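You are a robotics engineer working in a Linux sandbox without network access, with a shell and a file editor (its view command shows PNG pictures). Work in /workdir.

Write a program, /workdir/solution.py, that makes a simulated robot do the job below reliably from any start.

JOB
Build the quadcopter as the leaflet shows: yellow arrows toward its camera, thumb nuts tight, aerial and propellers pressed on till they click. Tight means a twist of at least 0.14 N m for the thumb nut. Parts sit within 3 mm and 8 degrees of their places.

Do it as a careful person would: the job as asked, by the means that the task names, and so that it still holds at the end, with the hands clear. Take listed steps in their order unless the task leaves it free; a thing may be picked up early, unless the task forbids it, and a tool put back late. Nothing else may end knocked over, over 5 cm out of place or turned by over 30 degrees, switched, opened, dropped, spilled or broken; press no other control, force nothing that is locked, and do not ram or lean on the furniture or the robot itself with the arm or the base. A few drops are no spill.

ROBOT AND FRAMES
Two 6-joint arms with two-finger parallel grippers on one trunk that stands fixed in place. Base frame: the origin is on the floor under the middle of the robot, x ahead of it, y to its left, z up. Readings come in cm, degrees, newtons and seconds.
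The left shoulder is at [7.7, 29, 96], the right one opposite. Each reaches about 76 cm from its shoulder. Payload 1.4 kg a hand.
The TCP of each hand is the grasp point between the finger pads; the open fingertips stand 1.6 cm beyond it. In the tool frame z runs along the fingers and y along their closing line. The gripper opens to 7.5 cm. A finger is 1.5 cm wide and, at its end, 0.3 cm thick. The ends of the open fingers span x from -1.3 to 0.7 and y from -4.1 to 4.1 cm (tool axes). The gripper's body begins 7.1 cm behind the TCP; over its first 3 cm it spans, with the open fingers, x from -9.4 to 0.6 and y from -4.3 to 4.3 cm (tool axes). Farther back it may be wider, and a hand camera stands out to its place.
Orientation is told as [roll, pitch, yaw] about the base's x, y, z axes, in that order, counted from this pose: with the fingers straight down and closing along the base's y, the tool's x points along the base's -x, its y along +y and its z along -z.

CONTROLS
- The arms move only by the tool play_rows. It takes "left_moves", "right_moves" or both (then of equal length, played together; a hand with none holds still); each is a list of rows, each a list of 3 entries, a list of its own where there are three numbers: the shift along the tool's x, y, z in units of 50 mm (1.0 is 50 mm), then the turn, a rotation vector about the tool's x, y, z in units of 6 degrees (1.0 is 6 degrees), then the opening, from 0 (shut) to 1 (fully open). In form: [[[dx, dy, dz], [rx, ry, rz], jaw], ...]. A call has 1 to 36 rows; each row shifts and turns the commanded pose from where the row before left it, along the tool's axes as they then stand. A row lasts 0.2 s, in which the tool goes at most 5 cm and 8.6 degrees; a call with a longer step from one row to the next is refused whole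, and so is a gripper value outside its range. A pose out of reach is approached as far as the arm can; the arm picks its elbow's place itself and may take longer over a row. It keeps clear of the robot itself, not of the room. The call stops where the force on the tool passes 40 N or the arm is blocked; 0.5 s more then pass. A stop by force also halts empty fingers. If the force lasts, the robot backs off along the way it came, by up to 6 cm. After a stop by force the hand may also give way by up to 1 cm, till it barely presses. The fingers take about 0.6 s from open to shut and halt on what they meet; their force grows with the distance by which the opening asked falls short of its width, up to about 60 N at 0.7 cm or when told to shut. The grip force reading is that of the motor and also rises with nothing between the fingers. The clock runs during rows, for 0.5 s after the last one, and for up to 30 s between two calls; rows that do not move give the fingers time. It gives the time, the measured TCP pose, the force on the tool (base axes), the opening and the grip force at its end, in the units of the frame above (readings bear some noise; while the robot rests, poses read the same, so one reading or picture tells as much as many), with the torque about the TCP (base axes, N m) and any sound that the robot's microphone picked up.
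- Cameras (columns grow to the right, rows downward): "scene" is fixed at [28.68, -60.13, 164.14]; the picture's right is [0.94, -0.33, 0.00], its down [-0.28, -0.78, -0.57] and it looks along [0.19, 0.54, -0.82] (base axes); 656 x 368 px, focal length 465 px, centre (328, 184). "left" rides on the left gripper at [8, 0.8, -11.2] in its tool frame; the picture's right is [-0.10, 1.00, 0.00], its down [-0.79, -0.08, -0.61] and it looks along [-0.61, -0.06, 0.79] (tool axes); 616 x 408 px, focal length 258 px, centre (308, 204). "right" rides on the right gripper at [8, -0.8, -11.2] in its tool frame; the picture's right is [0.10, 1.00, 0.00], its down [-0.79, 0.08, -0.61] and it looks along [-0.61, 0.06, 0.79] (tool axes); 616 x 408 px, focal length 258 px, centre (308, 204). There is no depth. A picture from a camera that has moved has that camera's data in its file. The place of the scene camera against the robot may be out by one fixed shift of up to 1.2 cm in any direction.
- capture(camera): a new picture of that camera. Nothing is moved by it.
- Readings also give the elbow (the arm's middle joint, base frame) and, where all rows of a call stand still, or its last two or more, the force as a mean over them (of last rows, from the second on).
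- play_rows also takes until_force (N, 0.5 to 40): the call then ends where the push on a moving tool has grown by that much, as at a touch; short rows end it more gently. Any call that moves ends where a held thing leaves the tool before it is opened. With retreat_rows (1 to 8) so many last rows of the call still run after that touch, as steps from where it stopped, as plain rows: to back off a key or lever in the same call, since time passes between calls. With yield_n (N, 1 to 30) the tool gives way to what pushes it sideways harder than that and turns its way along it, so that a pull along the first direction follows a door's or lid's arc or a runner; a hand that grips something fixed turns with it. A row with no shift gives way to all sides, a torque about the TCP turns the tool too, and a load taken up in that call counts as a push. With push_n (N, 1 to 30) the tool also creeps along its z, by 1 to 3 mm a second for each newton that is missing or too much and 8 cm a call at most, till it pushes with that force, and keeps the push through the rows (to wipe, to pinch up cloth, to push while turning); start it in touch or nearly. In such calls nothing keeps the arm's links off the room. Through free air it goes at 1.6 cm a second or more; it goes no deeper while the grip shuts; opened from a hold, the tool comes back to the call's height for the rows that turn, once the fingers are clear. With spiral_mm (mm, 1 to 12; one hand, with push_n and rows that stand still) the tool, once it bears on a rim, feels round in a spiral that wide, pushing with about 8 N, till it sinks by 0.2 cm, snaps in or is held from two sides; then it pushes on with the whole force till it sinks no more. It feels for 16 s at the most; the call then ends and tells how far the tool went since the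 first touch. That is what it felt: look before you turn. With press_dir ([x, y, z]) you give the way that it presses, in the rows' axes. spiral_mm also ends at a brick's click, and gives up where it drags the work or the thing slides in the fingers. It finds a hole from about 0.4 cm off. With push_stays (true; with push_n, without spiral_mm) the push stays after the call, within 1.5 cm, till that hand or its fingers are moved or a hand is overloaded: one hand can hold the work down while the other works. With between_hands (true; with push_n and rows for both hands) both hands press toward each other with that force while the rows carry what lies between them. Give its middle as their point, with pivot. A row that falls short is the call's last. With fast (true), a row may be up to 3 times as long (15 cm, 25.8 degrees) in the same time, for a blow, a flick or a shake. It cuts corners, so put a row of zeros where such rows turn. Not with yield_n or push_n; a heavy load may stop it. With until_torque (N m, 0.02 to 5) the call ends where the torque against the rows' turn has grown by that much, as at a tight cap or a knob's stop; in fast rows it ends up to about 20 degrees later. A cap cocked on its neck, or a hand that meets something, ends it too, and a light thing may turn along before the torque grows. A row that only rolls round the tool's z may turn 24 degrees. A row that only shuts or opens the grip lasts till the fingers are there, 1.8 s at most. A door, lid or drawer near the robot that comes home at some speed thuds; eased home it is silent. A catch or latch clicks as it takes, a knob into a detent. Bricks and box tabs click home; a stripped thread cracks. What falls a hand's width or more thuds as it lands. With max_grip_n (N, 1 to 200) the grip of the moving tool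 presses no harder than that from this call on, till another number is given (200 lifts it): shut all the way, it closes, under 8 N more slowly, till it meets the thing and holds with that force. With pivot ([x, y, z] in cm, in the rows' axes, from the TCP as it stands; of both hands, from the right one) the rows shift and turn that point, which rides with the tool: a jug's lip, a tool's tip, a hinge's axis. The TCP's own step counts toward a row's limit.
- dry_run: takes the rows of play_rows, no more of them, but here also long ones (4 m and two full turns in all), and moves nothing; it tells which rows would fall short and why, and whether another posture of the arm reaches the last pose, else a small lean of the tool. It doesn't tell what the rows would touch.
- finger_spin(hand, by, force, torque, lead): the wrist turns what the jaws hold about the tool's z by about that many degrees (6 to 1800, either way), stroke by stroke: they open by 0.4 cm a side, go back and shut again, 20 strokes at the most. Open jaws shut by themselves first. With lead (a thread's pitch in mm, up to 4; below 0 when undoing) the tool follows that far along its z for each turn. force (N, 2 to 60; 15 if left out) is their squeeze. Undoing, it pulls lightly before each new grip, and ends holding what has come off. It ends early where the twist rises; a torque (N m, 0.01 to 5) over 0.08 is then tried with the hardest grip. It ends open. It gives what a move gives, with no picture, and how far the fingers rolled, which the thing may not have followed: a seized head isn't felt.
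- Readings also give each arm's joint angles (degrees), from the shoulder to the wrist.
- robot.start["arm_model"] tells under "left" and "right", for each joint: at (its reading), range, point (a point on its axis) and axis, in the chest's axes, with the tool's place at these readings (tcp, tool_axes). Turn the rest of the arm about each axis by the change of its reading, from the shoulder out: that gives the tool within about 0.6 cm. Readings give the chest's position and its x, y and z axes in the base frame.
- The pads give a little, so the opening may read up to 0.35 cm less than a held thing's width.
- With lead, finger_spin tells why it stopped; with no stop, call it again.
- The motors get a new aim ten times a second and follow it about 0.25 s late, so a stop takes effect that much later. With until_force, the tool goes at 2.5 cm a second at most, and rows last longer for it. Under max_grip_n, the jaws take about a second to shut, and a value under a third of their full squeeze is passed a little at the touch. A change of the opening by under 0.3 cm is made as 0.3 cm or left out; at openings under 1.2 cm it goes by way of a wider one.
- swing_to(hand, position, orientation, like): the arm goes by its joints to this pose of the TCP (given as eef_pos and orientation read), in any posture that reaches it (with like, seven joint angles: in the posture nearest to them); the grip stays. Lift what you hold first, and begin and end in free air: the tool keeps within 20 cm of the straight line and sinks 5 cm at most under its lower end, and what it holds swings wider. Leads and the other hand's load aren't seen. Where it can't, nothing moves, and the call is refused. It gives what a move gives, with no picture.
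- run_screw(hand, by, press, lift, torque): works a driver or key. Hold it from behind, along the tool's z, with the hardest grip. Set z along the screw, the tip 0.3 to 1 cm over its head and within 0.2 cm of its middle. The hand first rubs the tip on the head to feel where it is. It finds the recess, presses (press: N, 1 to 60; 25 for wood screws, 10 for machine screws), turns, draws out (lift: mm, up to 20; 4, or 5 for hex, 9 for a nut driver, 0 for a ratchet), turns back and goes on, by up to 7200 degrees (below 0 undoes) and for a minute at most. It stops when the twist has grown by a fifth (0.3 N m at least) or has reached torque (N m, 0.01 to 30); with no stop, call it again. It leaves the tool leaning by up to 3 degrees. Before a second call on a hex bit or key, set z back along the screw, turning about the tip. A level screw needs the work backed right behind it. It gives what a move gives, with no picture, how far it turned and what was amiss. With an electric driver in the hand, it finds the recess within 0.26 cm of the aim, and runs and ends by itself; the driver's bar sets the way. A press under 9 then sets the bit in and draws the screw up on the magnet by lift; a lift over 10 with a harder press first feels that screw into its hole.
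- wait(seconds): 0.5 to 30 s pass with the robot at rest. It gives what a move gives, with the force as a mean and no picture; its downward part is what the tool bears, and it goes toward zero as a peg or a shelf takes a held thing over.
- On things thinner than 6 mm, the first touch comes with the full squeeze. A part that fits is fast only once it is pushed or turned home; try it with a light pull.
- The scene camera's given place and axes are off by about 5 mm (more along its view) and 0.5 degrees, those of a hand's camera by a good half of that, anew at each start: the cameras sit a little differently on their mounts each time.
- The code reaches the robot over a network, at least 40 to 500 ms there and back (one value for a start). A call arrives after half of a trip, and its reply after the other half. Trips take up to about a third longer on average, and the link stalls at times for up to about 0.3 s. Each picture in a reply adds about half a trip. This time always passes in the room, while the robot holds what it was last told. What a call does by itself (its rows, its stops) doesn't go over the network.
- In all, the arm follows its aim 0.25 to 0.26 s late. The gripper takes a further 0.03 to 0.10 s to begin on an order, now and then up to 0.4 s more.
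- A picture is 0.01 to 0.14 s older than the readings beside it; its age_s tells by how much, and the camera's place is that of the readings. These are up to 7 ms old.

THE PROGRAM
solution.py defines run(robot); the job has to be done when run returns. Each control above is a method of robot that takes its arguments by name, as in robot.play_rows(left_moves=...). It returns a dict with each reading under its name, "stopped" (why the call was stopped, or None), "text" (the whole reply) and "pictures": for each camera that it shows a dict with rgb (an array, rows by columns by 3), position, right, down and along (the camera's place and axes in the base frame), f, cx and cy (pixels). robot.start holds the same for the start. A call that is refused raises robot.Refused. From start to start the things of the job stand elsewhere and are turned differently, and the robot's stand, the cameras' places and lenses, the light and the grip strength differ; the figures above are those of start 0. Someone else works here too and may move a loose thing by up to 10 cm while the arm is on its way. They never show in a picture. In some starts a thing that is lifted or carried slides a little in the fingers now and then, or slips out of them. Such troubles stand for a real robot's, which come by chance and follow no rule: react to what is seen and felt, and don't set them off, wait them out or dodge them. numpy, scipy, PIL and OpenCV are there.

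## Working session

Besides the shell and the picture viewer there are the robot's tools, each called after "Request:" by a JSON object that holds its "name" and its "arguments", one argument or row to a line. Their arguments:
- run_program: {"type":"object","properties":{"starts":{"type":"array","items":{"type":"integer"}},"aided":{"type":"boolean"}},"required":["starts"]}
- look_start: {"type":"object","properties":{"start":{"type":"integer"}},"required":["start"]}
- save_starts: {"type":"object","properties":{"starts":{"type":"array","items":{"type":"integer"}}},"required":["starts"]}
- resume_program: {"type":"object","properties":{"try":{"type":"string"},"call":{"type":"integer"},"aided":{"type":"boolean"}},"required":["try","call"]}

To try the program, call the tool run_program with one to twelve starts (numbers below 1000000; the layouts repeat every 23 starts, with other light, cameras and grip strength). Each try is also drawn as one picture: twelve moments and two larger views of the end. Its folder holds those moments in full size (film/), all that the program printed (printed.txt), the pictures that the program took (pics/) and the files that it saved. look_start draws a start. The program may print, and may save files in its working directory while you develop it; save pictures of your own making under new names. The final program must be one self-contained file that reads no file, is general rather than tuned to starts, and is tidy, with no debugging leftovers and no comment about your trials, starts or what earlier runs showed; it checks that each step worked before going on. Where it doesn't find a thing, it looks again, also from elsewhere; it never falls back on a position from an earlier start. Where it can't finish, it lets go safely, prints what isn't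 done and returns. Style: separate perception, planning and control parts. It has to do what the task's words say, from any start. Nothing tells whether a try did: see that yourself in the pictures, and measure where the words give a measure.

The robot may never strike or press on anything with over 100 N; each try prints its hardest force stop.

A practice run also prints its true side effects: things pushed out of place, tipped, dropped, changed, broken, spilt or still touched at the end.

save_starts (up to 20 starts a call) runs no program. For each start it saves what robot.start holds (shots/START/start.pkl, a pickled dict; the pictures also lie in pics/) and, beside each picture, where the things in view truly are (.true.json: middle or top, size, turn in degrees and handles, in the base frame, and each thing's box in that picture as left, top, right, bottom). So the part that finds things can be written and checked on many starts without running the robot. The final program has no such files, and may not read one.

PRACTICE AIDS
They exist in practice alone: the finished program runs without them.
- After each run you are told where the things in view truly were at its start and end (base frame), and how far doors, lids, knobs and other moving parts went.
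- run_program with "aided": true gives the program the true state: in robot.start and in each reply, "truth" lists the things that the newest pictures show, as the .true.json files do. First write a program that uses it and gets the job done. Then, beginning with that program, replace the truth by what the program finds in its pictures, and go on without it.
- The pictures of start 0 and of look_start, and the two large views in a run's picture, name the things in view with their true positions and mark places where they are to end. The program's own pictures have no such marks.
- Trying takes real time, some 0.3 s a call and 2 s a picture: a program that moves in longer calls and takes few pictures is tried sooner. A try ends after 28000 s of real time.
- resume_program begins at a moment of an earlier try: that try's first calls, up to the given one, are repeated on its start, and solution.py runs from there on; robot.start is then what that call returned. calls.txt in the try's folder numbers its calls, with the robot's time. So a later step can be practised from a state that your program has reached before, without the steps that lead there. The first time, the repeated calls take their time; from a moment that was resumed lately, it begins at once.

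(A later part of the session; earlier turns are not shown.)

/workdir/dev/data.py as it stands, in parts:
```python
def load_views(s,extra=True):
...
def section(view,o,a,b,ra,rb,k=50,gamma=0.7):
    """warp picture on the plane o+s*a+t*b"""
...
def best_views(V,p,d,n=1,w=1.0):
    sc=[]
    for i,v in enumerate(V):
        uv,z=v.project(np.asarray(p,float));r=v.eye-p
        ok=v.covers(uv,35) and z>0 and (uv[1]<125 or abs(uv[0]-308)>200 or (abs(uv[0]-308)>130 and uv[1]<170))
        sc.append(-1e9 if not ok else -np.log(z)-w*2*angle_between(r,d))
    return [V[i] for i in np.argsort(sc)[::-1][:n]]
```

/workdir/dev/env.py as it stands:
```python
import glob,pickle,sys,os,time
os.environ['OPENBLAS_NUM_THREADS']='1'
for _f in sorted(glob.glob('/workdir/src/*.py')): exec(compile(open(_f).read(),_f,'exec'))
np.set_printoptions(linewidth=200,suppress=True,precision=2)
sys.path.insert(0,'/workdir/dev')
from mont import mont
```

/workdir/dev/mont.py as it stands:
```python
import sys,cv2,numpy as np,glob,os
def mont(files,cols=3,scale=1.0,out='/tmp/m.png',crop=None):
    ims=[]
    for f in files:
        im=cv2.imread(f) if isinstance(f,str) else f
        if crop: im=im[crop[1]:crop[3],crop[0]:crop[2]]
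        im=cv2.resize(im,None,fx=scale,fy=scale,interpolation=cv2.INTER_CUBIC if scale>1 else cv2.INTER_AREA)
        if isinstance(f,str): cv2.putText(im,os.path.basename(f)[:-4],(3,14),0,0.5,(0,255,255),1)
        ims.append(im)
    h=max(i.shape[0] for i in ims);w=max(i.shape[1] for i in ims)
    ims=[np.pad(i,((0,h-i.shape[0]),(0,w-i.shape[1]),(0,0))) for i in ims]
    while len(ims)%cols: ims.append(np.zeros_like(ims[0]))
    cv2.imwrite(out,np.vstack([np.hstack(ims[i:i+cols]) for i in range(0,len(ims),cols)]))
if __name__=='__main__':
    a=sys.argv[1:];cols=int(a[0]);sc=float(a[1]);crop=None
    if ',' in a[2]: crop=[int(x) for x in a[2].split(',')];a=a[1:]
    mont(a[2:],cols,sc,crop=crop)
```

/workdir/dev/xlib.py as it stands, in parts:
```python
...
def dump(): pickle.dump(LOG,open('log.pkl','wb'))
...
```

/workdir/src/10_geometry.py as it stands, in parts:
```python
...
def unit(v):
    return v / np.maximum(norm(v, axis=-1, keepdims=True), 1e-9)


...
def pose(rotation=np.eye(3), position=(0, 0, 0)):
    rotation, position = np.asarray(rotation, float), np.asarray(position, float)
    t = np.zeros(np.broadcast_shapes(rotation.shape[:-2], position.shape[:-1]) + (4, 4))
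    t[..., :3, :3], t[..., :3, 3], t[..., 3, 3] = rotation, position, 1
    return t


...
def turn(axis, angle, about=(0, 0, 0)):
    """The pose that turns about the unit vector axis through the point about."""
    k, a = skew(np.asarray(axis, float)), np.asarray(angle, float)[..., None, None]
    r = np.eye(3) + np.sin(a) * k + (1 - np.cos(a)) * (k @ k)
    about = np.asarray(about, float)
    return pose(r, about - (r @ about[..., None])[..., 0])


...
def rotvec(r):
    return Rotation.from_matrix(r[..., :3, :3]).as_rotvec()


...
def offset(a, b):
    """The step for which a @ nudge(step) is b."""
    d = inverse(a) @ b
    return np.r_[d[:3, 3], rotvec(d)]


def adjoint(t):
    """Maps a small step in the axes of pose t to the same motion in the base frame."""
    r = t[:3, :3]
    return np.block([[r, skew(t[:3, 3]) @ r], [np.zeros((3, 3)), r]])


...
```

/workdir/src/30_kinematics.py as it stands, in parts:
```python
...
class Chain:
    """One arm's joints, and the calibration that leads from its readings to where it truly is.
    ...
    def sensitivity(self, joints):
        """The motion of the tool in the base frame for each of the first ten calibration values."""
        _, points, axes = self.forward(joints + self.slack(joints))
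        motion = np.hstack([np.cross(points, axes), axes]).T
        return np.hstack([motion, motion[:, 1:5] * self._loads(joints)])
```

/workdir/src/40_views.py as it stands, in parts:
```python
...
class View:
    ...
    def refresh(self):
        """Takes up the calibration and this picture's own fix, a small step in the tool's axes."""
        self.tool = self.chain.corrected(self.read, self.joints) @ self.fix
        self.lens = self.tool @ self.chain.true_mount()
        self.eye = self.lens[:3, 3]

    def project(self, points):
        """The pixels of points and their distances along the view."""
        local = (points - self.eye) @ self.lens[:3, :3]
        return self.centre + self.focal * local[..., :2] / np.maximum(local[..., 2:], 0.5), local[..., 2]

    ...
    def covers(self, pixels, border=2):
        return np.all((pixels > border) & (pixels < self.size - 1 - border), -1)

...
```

View /tmp/m.png

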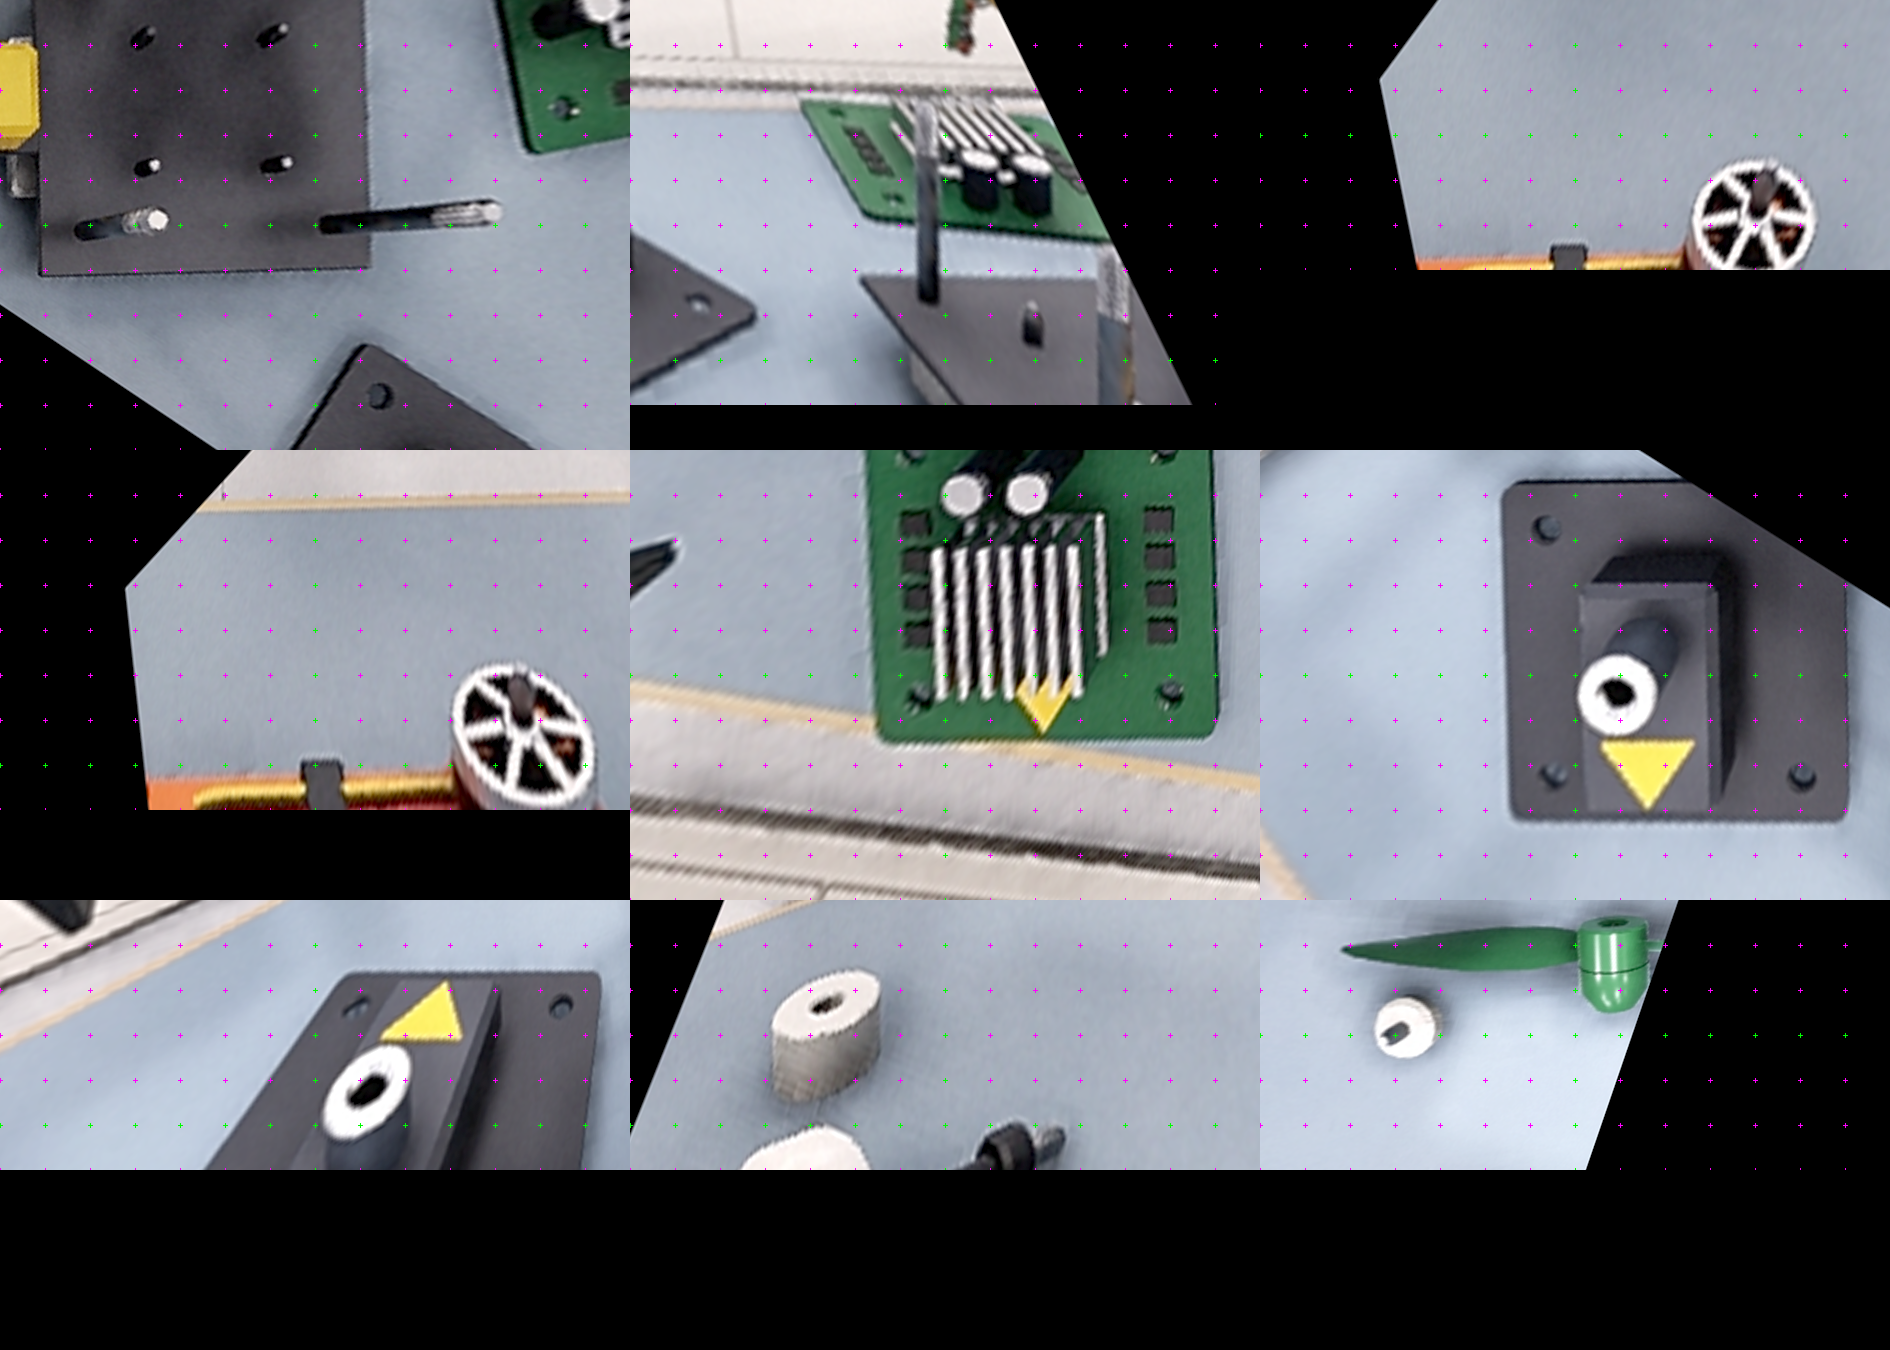

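```bash
cd /workdir; cat > /tmp/t.py <<'EOF'
exec(open('dev/env.py').read());exec(open('dev/data.py').read())
import json
def truth(s):
    seen={}
    for c in ['scene','left','right']:
        for t in json.load(open(f'shots/{s}/pics/000_{c}.true.json'))['things']: seen[(t['name'],tuple(t['centre']))]=t
    return list(seen.values())
for s in (0,3,9):
    st,ch,V=load_views(s,False);C,R,X_,n=pickle.load(open(f'runs/005_start{s}/cal_ba.pkl','rb'))
    good=[i for i in range(len(V)) if n[i]>=35]
    for i in good: V[i].lens=pose(R[i],C[i]);V[i].eye=C[i]
    A=[];B=[]
    for t in truth(s):
        if t['name'] not in('spacer','thumb nut'): continue
        p=np.array(t['centre'],float);rays=[];eyes=[]
        for i in good:
            v=V[i];im=v.rgb.astype(float)
            m=(im[...,0]>2.2*im[...,1]+15) if t['name']=='spacer' else (im[...,1]>1.7*im[...,2]+20)&(im[...,0]>im[...,1])
            k,lab,stt,cen=cv2.connectedComponentsWithStats(m.astype(np.uint8));uv,z=v.project(p)
            if not v.covers(uv,30) or z<5 or (uv[1]>135 and abs(uv[0]-308)<200): continue
            for j in range(1,k):
                if stt[j,4]>25 and norm(cen[j]-uv)*z/257<2.2:
                    h=cv2.convexHull(np.argwhere(lab==j)[:,::-1].astype(np.int32));M=cv2.moments(h);rays.append(v.rays([M['m10']/M['m00'],M['m01']/M['m00']]));eyes.append(v.eye)
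        if len(rays)<5: continue
        rays=np.array(rays);eyes=np.array(eyes);w=np.ones(len(rays))
        for it in range(10):
            P=np.eye(3)-rays[:,:,None]*rays[:,None];x=np.linalg.solve((P*w[:,None,None]).sum(0),((P@eyes[...,None])[...,0]*w[:,None]).sum(0));e=norm((P@(x-eyes)[...,None])[...,0],axis=1);w=1/(0.1**2+e**2)
        A.append(x);B.append(p)
    A=np.array(A);B=np.array(B);a=A-A.mean(0);b=B-B.mean(0);Rg=Rotation.align_vectors(b,a)[0].as_matrix();sc=(b*(a@Rg.T)).sum()/(a*a).sum()
    print(s,'scale',sc,'rot',np.degrees(rotvec(Rg)),'t',B.mean(0)-A.mean(0),'res',np.abs(sc*a@Rg.T-b).max(0),len(A))
    L={i:pose(Rg@R[i],B.mean(0)+sc*Rg@(C[i]-A.mean(0))) for i in good}
    for side in SIDES:
        c=ch[side];c.calibration=Chain.USUAL.copy();I=[i for i in good if V[i].side==side]
        for it in range(6):
            J=[];r=[]
            for i in I:
                V[i].refresh();W=np.diag([1/.05]*3+[1/rad(.1)]*3);e=W@offset(V[i].lens,L[i]);w=1 if it<2 else 1/np.sqrt(1+(e@e)/12)
                J.append(w*W@np.linalg.inv(adjoint(V[i].lens))@V[i].sensitivity());r.append(w*e)
            J=np.vstack(J);r=np.concatenate(r);S=Chain.SPREAD**-2.
            c.calibration+=np.linalg.solve(J.T@J+np.diag(S),J.T@r-S*(c.calibration-Chain.USUAL))
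        E=np.array([offset(V[i].lens,L[i]) for i in I]);k=c.calibration
        print('  ',side,'rms',np.sqrt((E**2).mean(0))*[10,10,10,57,57,57],'|',np.degrees(k[:6]),np.degrees(k[6:10])*100,k[10:13],np.degrees(k[13:]))
    pickle.dump({k:ch[k].calibration for k in SIDES},open(f'runs/005_start{s}/calib.pkl','wb'))
EOF
python3 /tmp/t.py; cat > /tmp/t2.py <<'EOF'
exec(open('dev/env.py').read());exec(open('dev/data.py').read())
st,ch,V=load_views(0)
def top(c,yaw,z,r=5,ry=None,k=45):
    T=turn(Z,rad(yaw));v=best_views(V,np.r_[c,z],Z,w=.7)[0];print(c,(v.eye-np.r_[c,z])@T[:3,:3]);return section(v,np.r_[c,z],T[:3,0],T[:3,1],(-r,r),(-(ry or r),ry or r),k)
def side(c,yaw,z0,z1,r=5,k=45,w=.6):
    T=turn(Z,rad(yaw));p=np.r_[c,(z0+z1)/2];v=max(best_views(V,p,T[:3,1],w=w)+best_views(V,p,-T[:3,1],w=w),key=lambda v:abs(unit(v.eye-p)@T[:3,1])/norm(v.eye-p)**.5);print(c,(v.eye-p)@T[:3,:3]);return section(v,np.r_[c,75],T[:3,0],Z,(-r,r),(z0-75,z1-75),k)
ims=[top([55,0],0,77.2,7,5),side([55,0],90,74,83,7),side([55,0],0,74,83,7),top([48,33.5],-91,76.3,7,3),side([62,37.3],-90,74,82,7),side([48,33.5],-91,74,82,7),top([68.4,5.5],100,75.2,7,5),top([61.5,-9.7],146,75.3,7,5),side([57.2,23.5],139+90,74,80,7),top([50.1,-28.6],79,75.8,7,3),top([57.2,23.5],139+90,76.3,7,3),top([37.7,-27.3],-61,75.8,7,3)]
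mont(ims,3,1)
EOF
python3 /tmp/t2.py
```

```text
0 scale 1.007582276985525 rot [0.68 1.24 0.26] t [ 0.25  0.46 -0.35] res [0.04 0.06 0.04] 6
   left rms [4.19 3.61 1.69 0.31 0.35 0.29] | [-0.64  2.57 -3.91  5.34 -0.08 -1.64] [-0.13  0.44  4.9   8.15] [-0.01 -0.21  0.22] [-0.24  0.1   0.12]
   right rms [1.08 1.06 0.79 0.11 0.21 0.14] | [-0.46  1.14 -1.29  1.38 -0.22  2.27] [-0.29 -0.2   6.27  3.21] [-0.18 -0.01  0.66] [ 0.09 -0.08  0.08]
3 scale 1.0074577738796033 rot [ 0.09  0.92 -0.06] t [-0.19 -0.25 -0.14] res [0.05 0.04 0.04] 8
   left rms [3.58 2.72 1.41 0.33 0.27 0.31] | [-0.92  2.05 -2.66  3.04 -0.5  -0.24] [-0.47  0.98  4.77  5.75] [-0.5   0.28  0.07] [-0.18  0.01  0.22]
   right rms [0.7  0.68 0.53 0.07 0.08 0.07] | [-0.47 -0.2  -0.65  0.76 -1.04 -1.36] [1.01 0.28 3.67 2.73] [-0.2  -0.08  0.06] [ 0.04 -0.04  0.03]
9 scale 1.0038686679000814 rot [ 0.01 -0.6   0.07] t [-0.18 -0.35 -0.  ] res [0.06 0.08 0.02] 5
   left rms [2.8  2.25 1.72 0.2  0.24 0.12] | [ 0.71 -1.7   2.14 -3.1   1.08  0.94] [ 2.09 -0.4   2.17  4.3 ] [ 0.06  0.34 -0.45] [-0.02 -0.09 -0.13]
   right rms [1.14 0.7  0.68 0.12 0.16 0.22] | [-0.1  -2.6   1.87 -2.63 -0.54 -1.6 ] [ 3.17 -0.21  1.89  3.24] [-0.25 -0.04 -0.38] [0.34 0.   0.06]
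[55, 0] [-7.28 -1.47 15.62]
[55, 0] [ 3.77 10.24 12.23]
[55, 0] [ -4.46 -15.18  10.19]
[48, 33.5] [-2.78 -5.99 19.48]
[62, 37.3] [ 10.19 -16.44  13.62]
[48, 33.5] [ 1.6  -9.67 17.2 ]
[68.4, 5.5] [10.42 15.4  16.05]
[61.5, -9.7] [ 6.02 10.67 13.39]
[57.2, 23.5] [  9.29 -19.39  16.93]
[50.1, -28.6] [-2.39  8.94 17.2 ]
[57.2, 23.5] [-0.84 -3.84 25.77]
[37.7, -27.3] [-4.03 -1.84 17.86]
```

View /tmp/m.png

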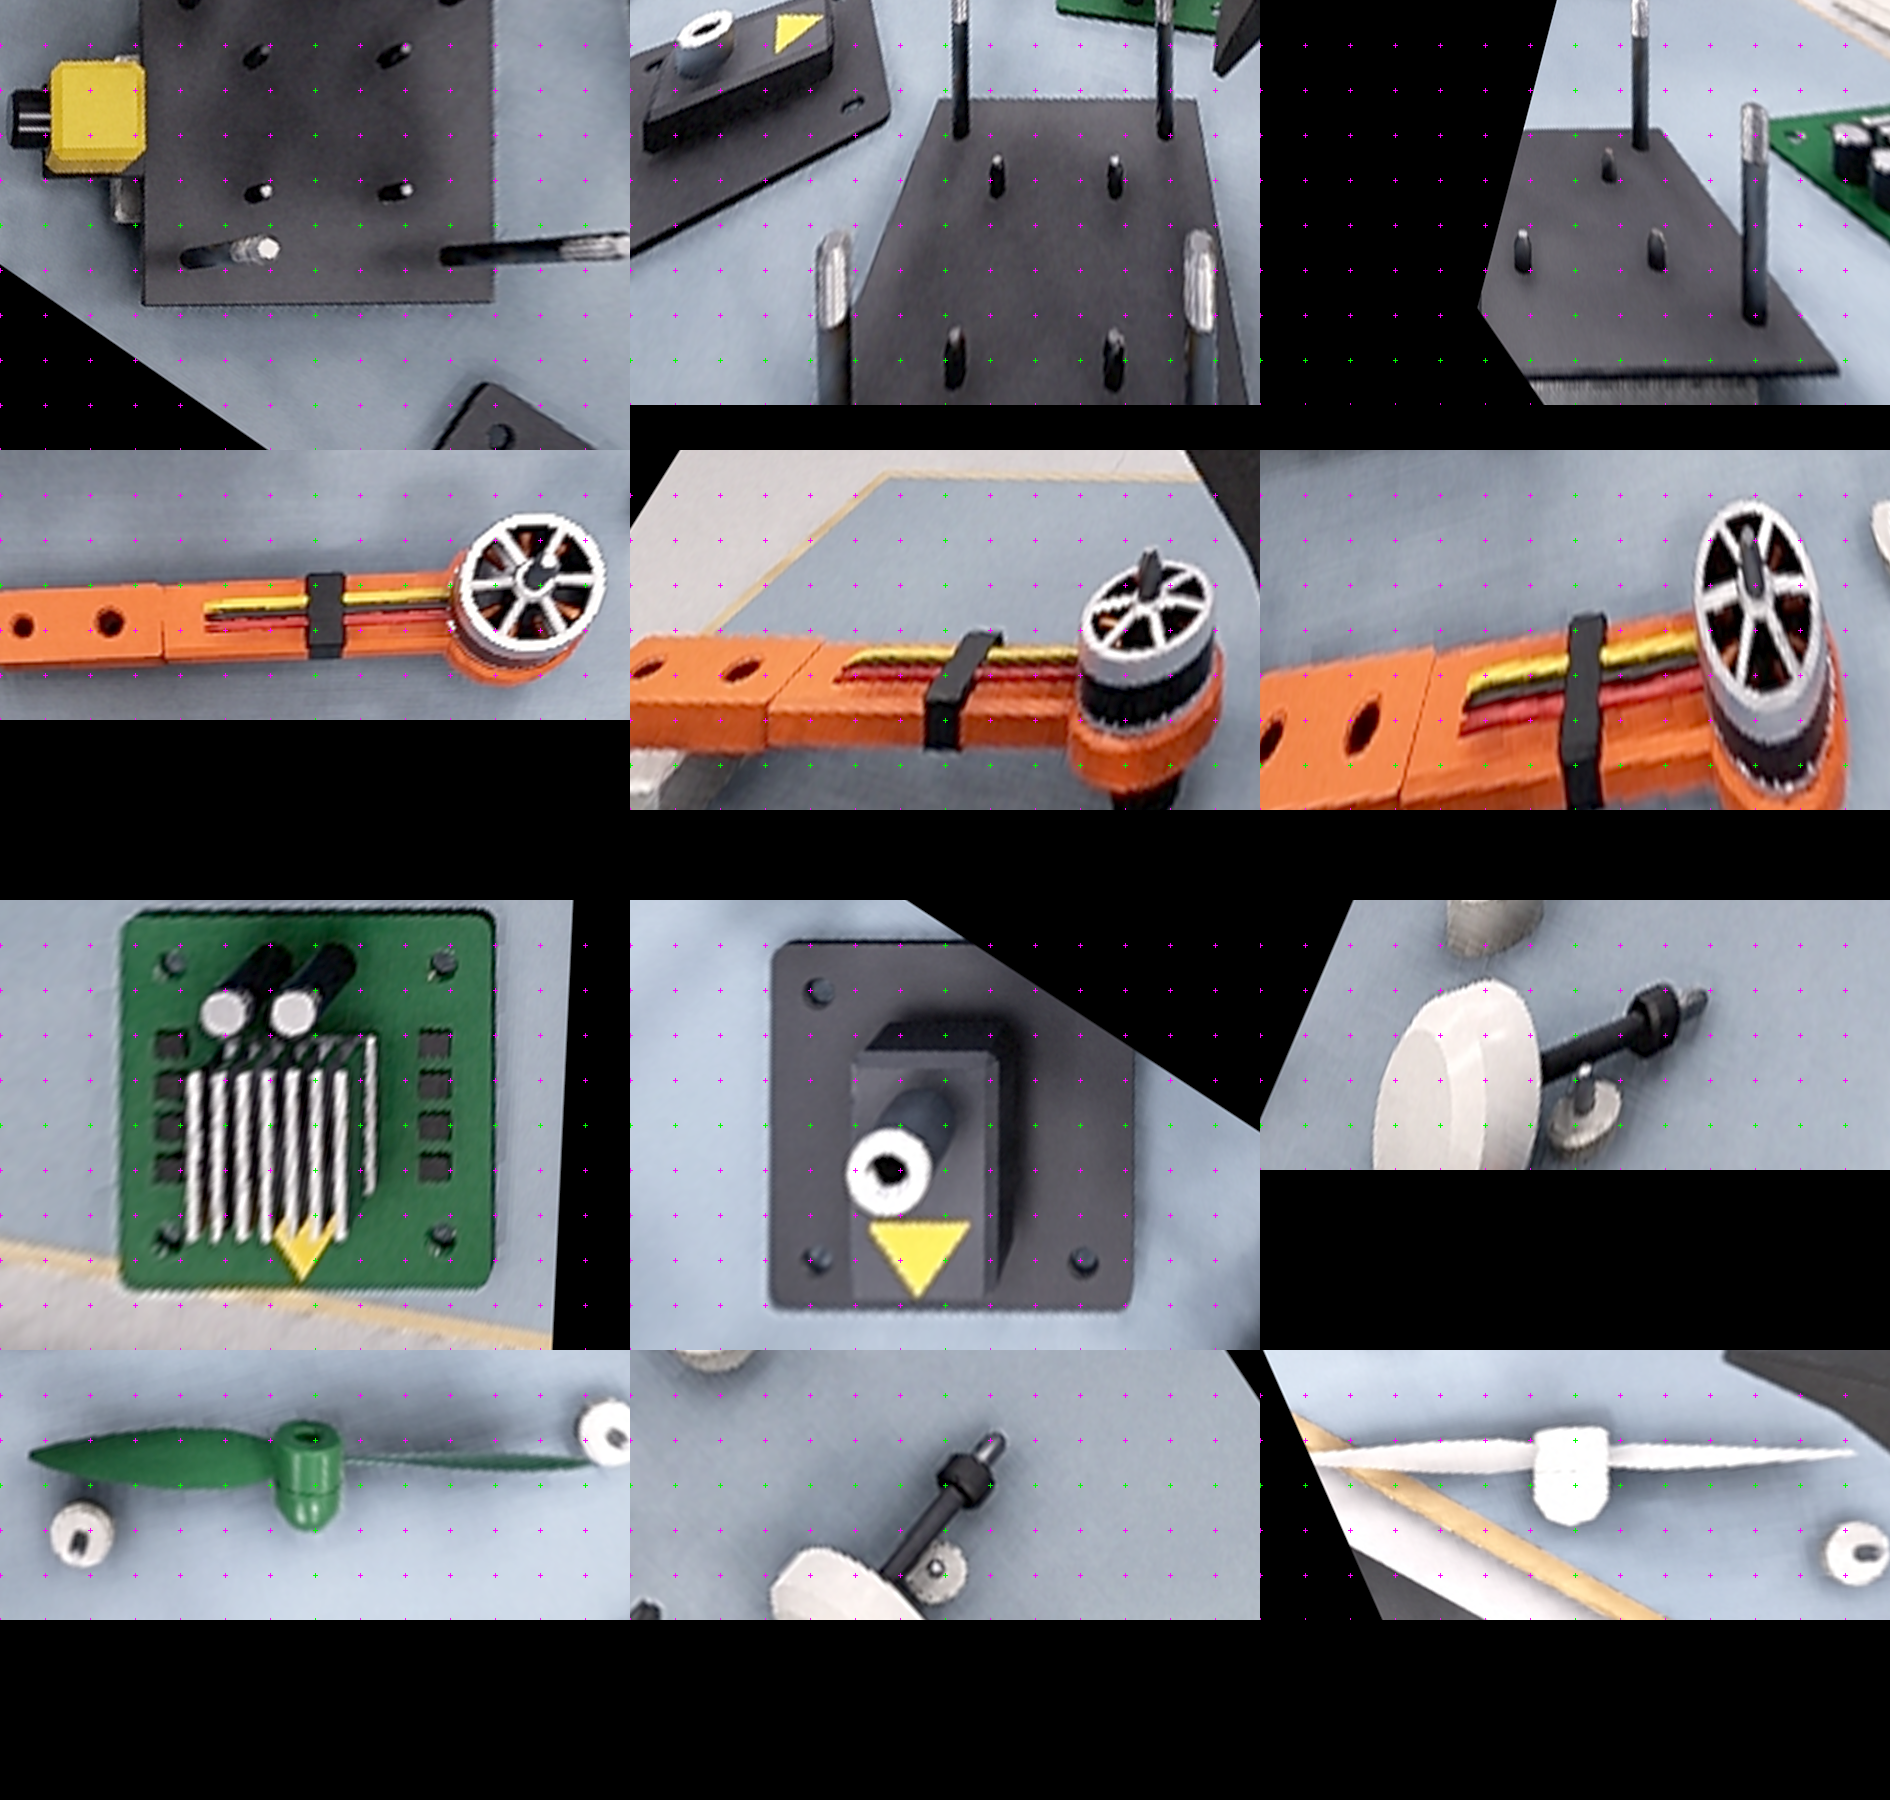

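```bash
cd /workdir; ls; ls src dev runs; wc -l src/* dev/*
```

```text
build.sh
dev
pics
runs
shots
solution.py
src
start0
dev:
data.py
env.py
kin.py
mont.py
sfm.py
x1.py
xlib.py

runs:
003_start0
004_start0
005_start0
005_start3
005_start9
006_start0
007_start0
007_start1
007_start2
007_start3
007_start4
007_start5

src:
10_geometry.py
30_kinematics.py
40_views.py
  210 src/10_geometry.py
  116 src/30_kinematics.py
  128 src/40_views.py
   30 dev/data.py
    6 dev/env.py
   27 dev/kin.py
   17 dev/mont.py
   73 dev/sfm.py
   62 dev/x1.py
   43 dev/xlib.py
  712 total
```

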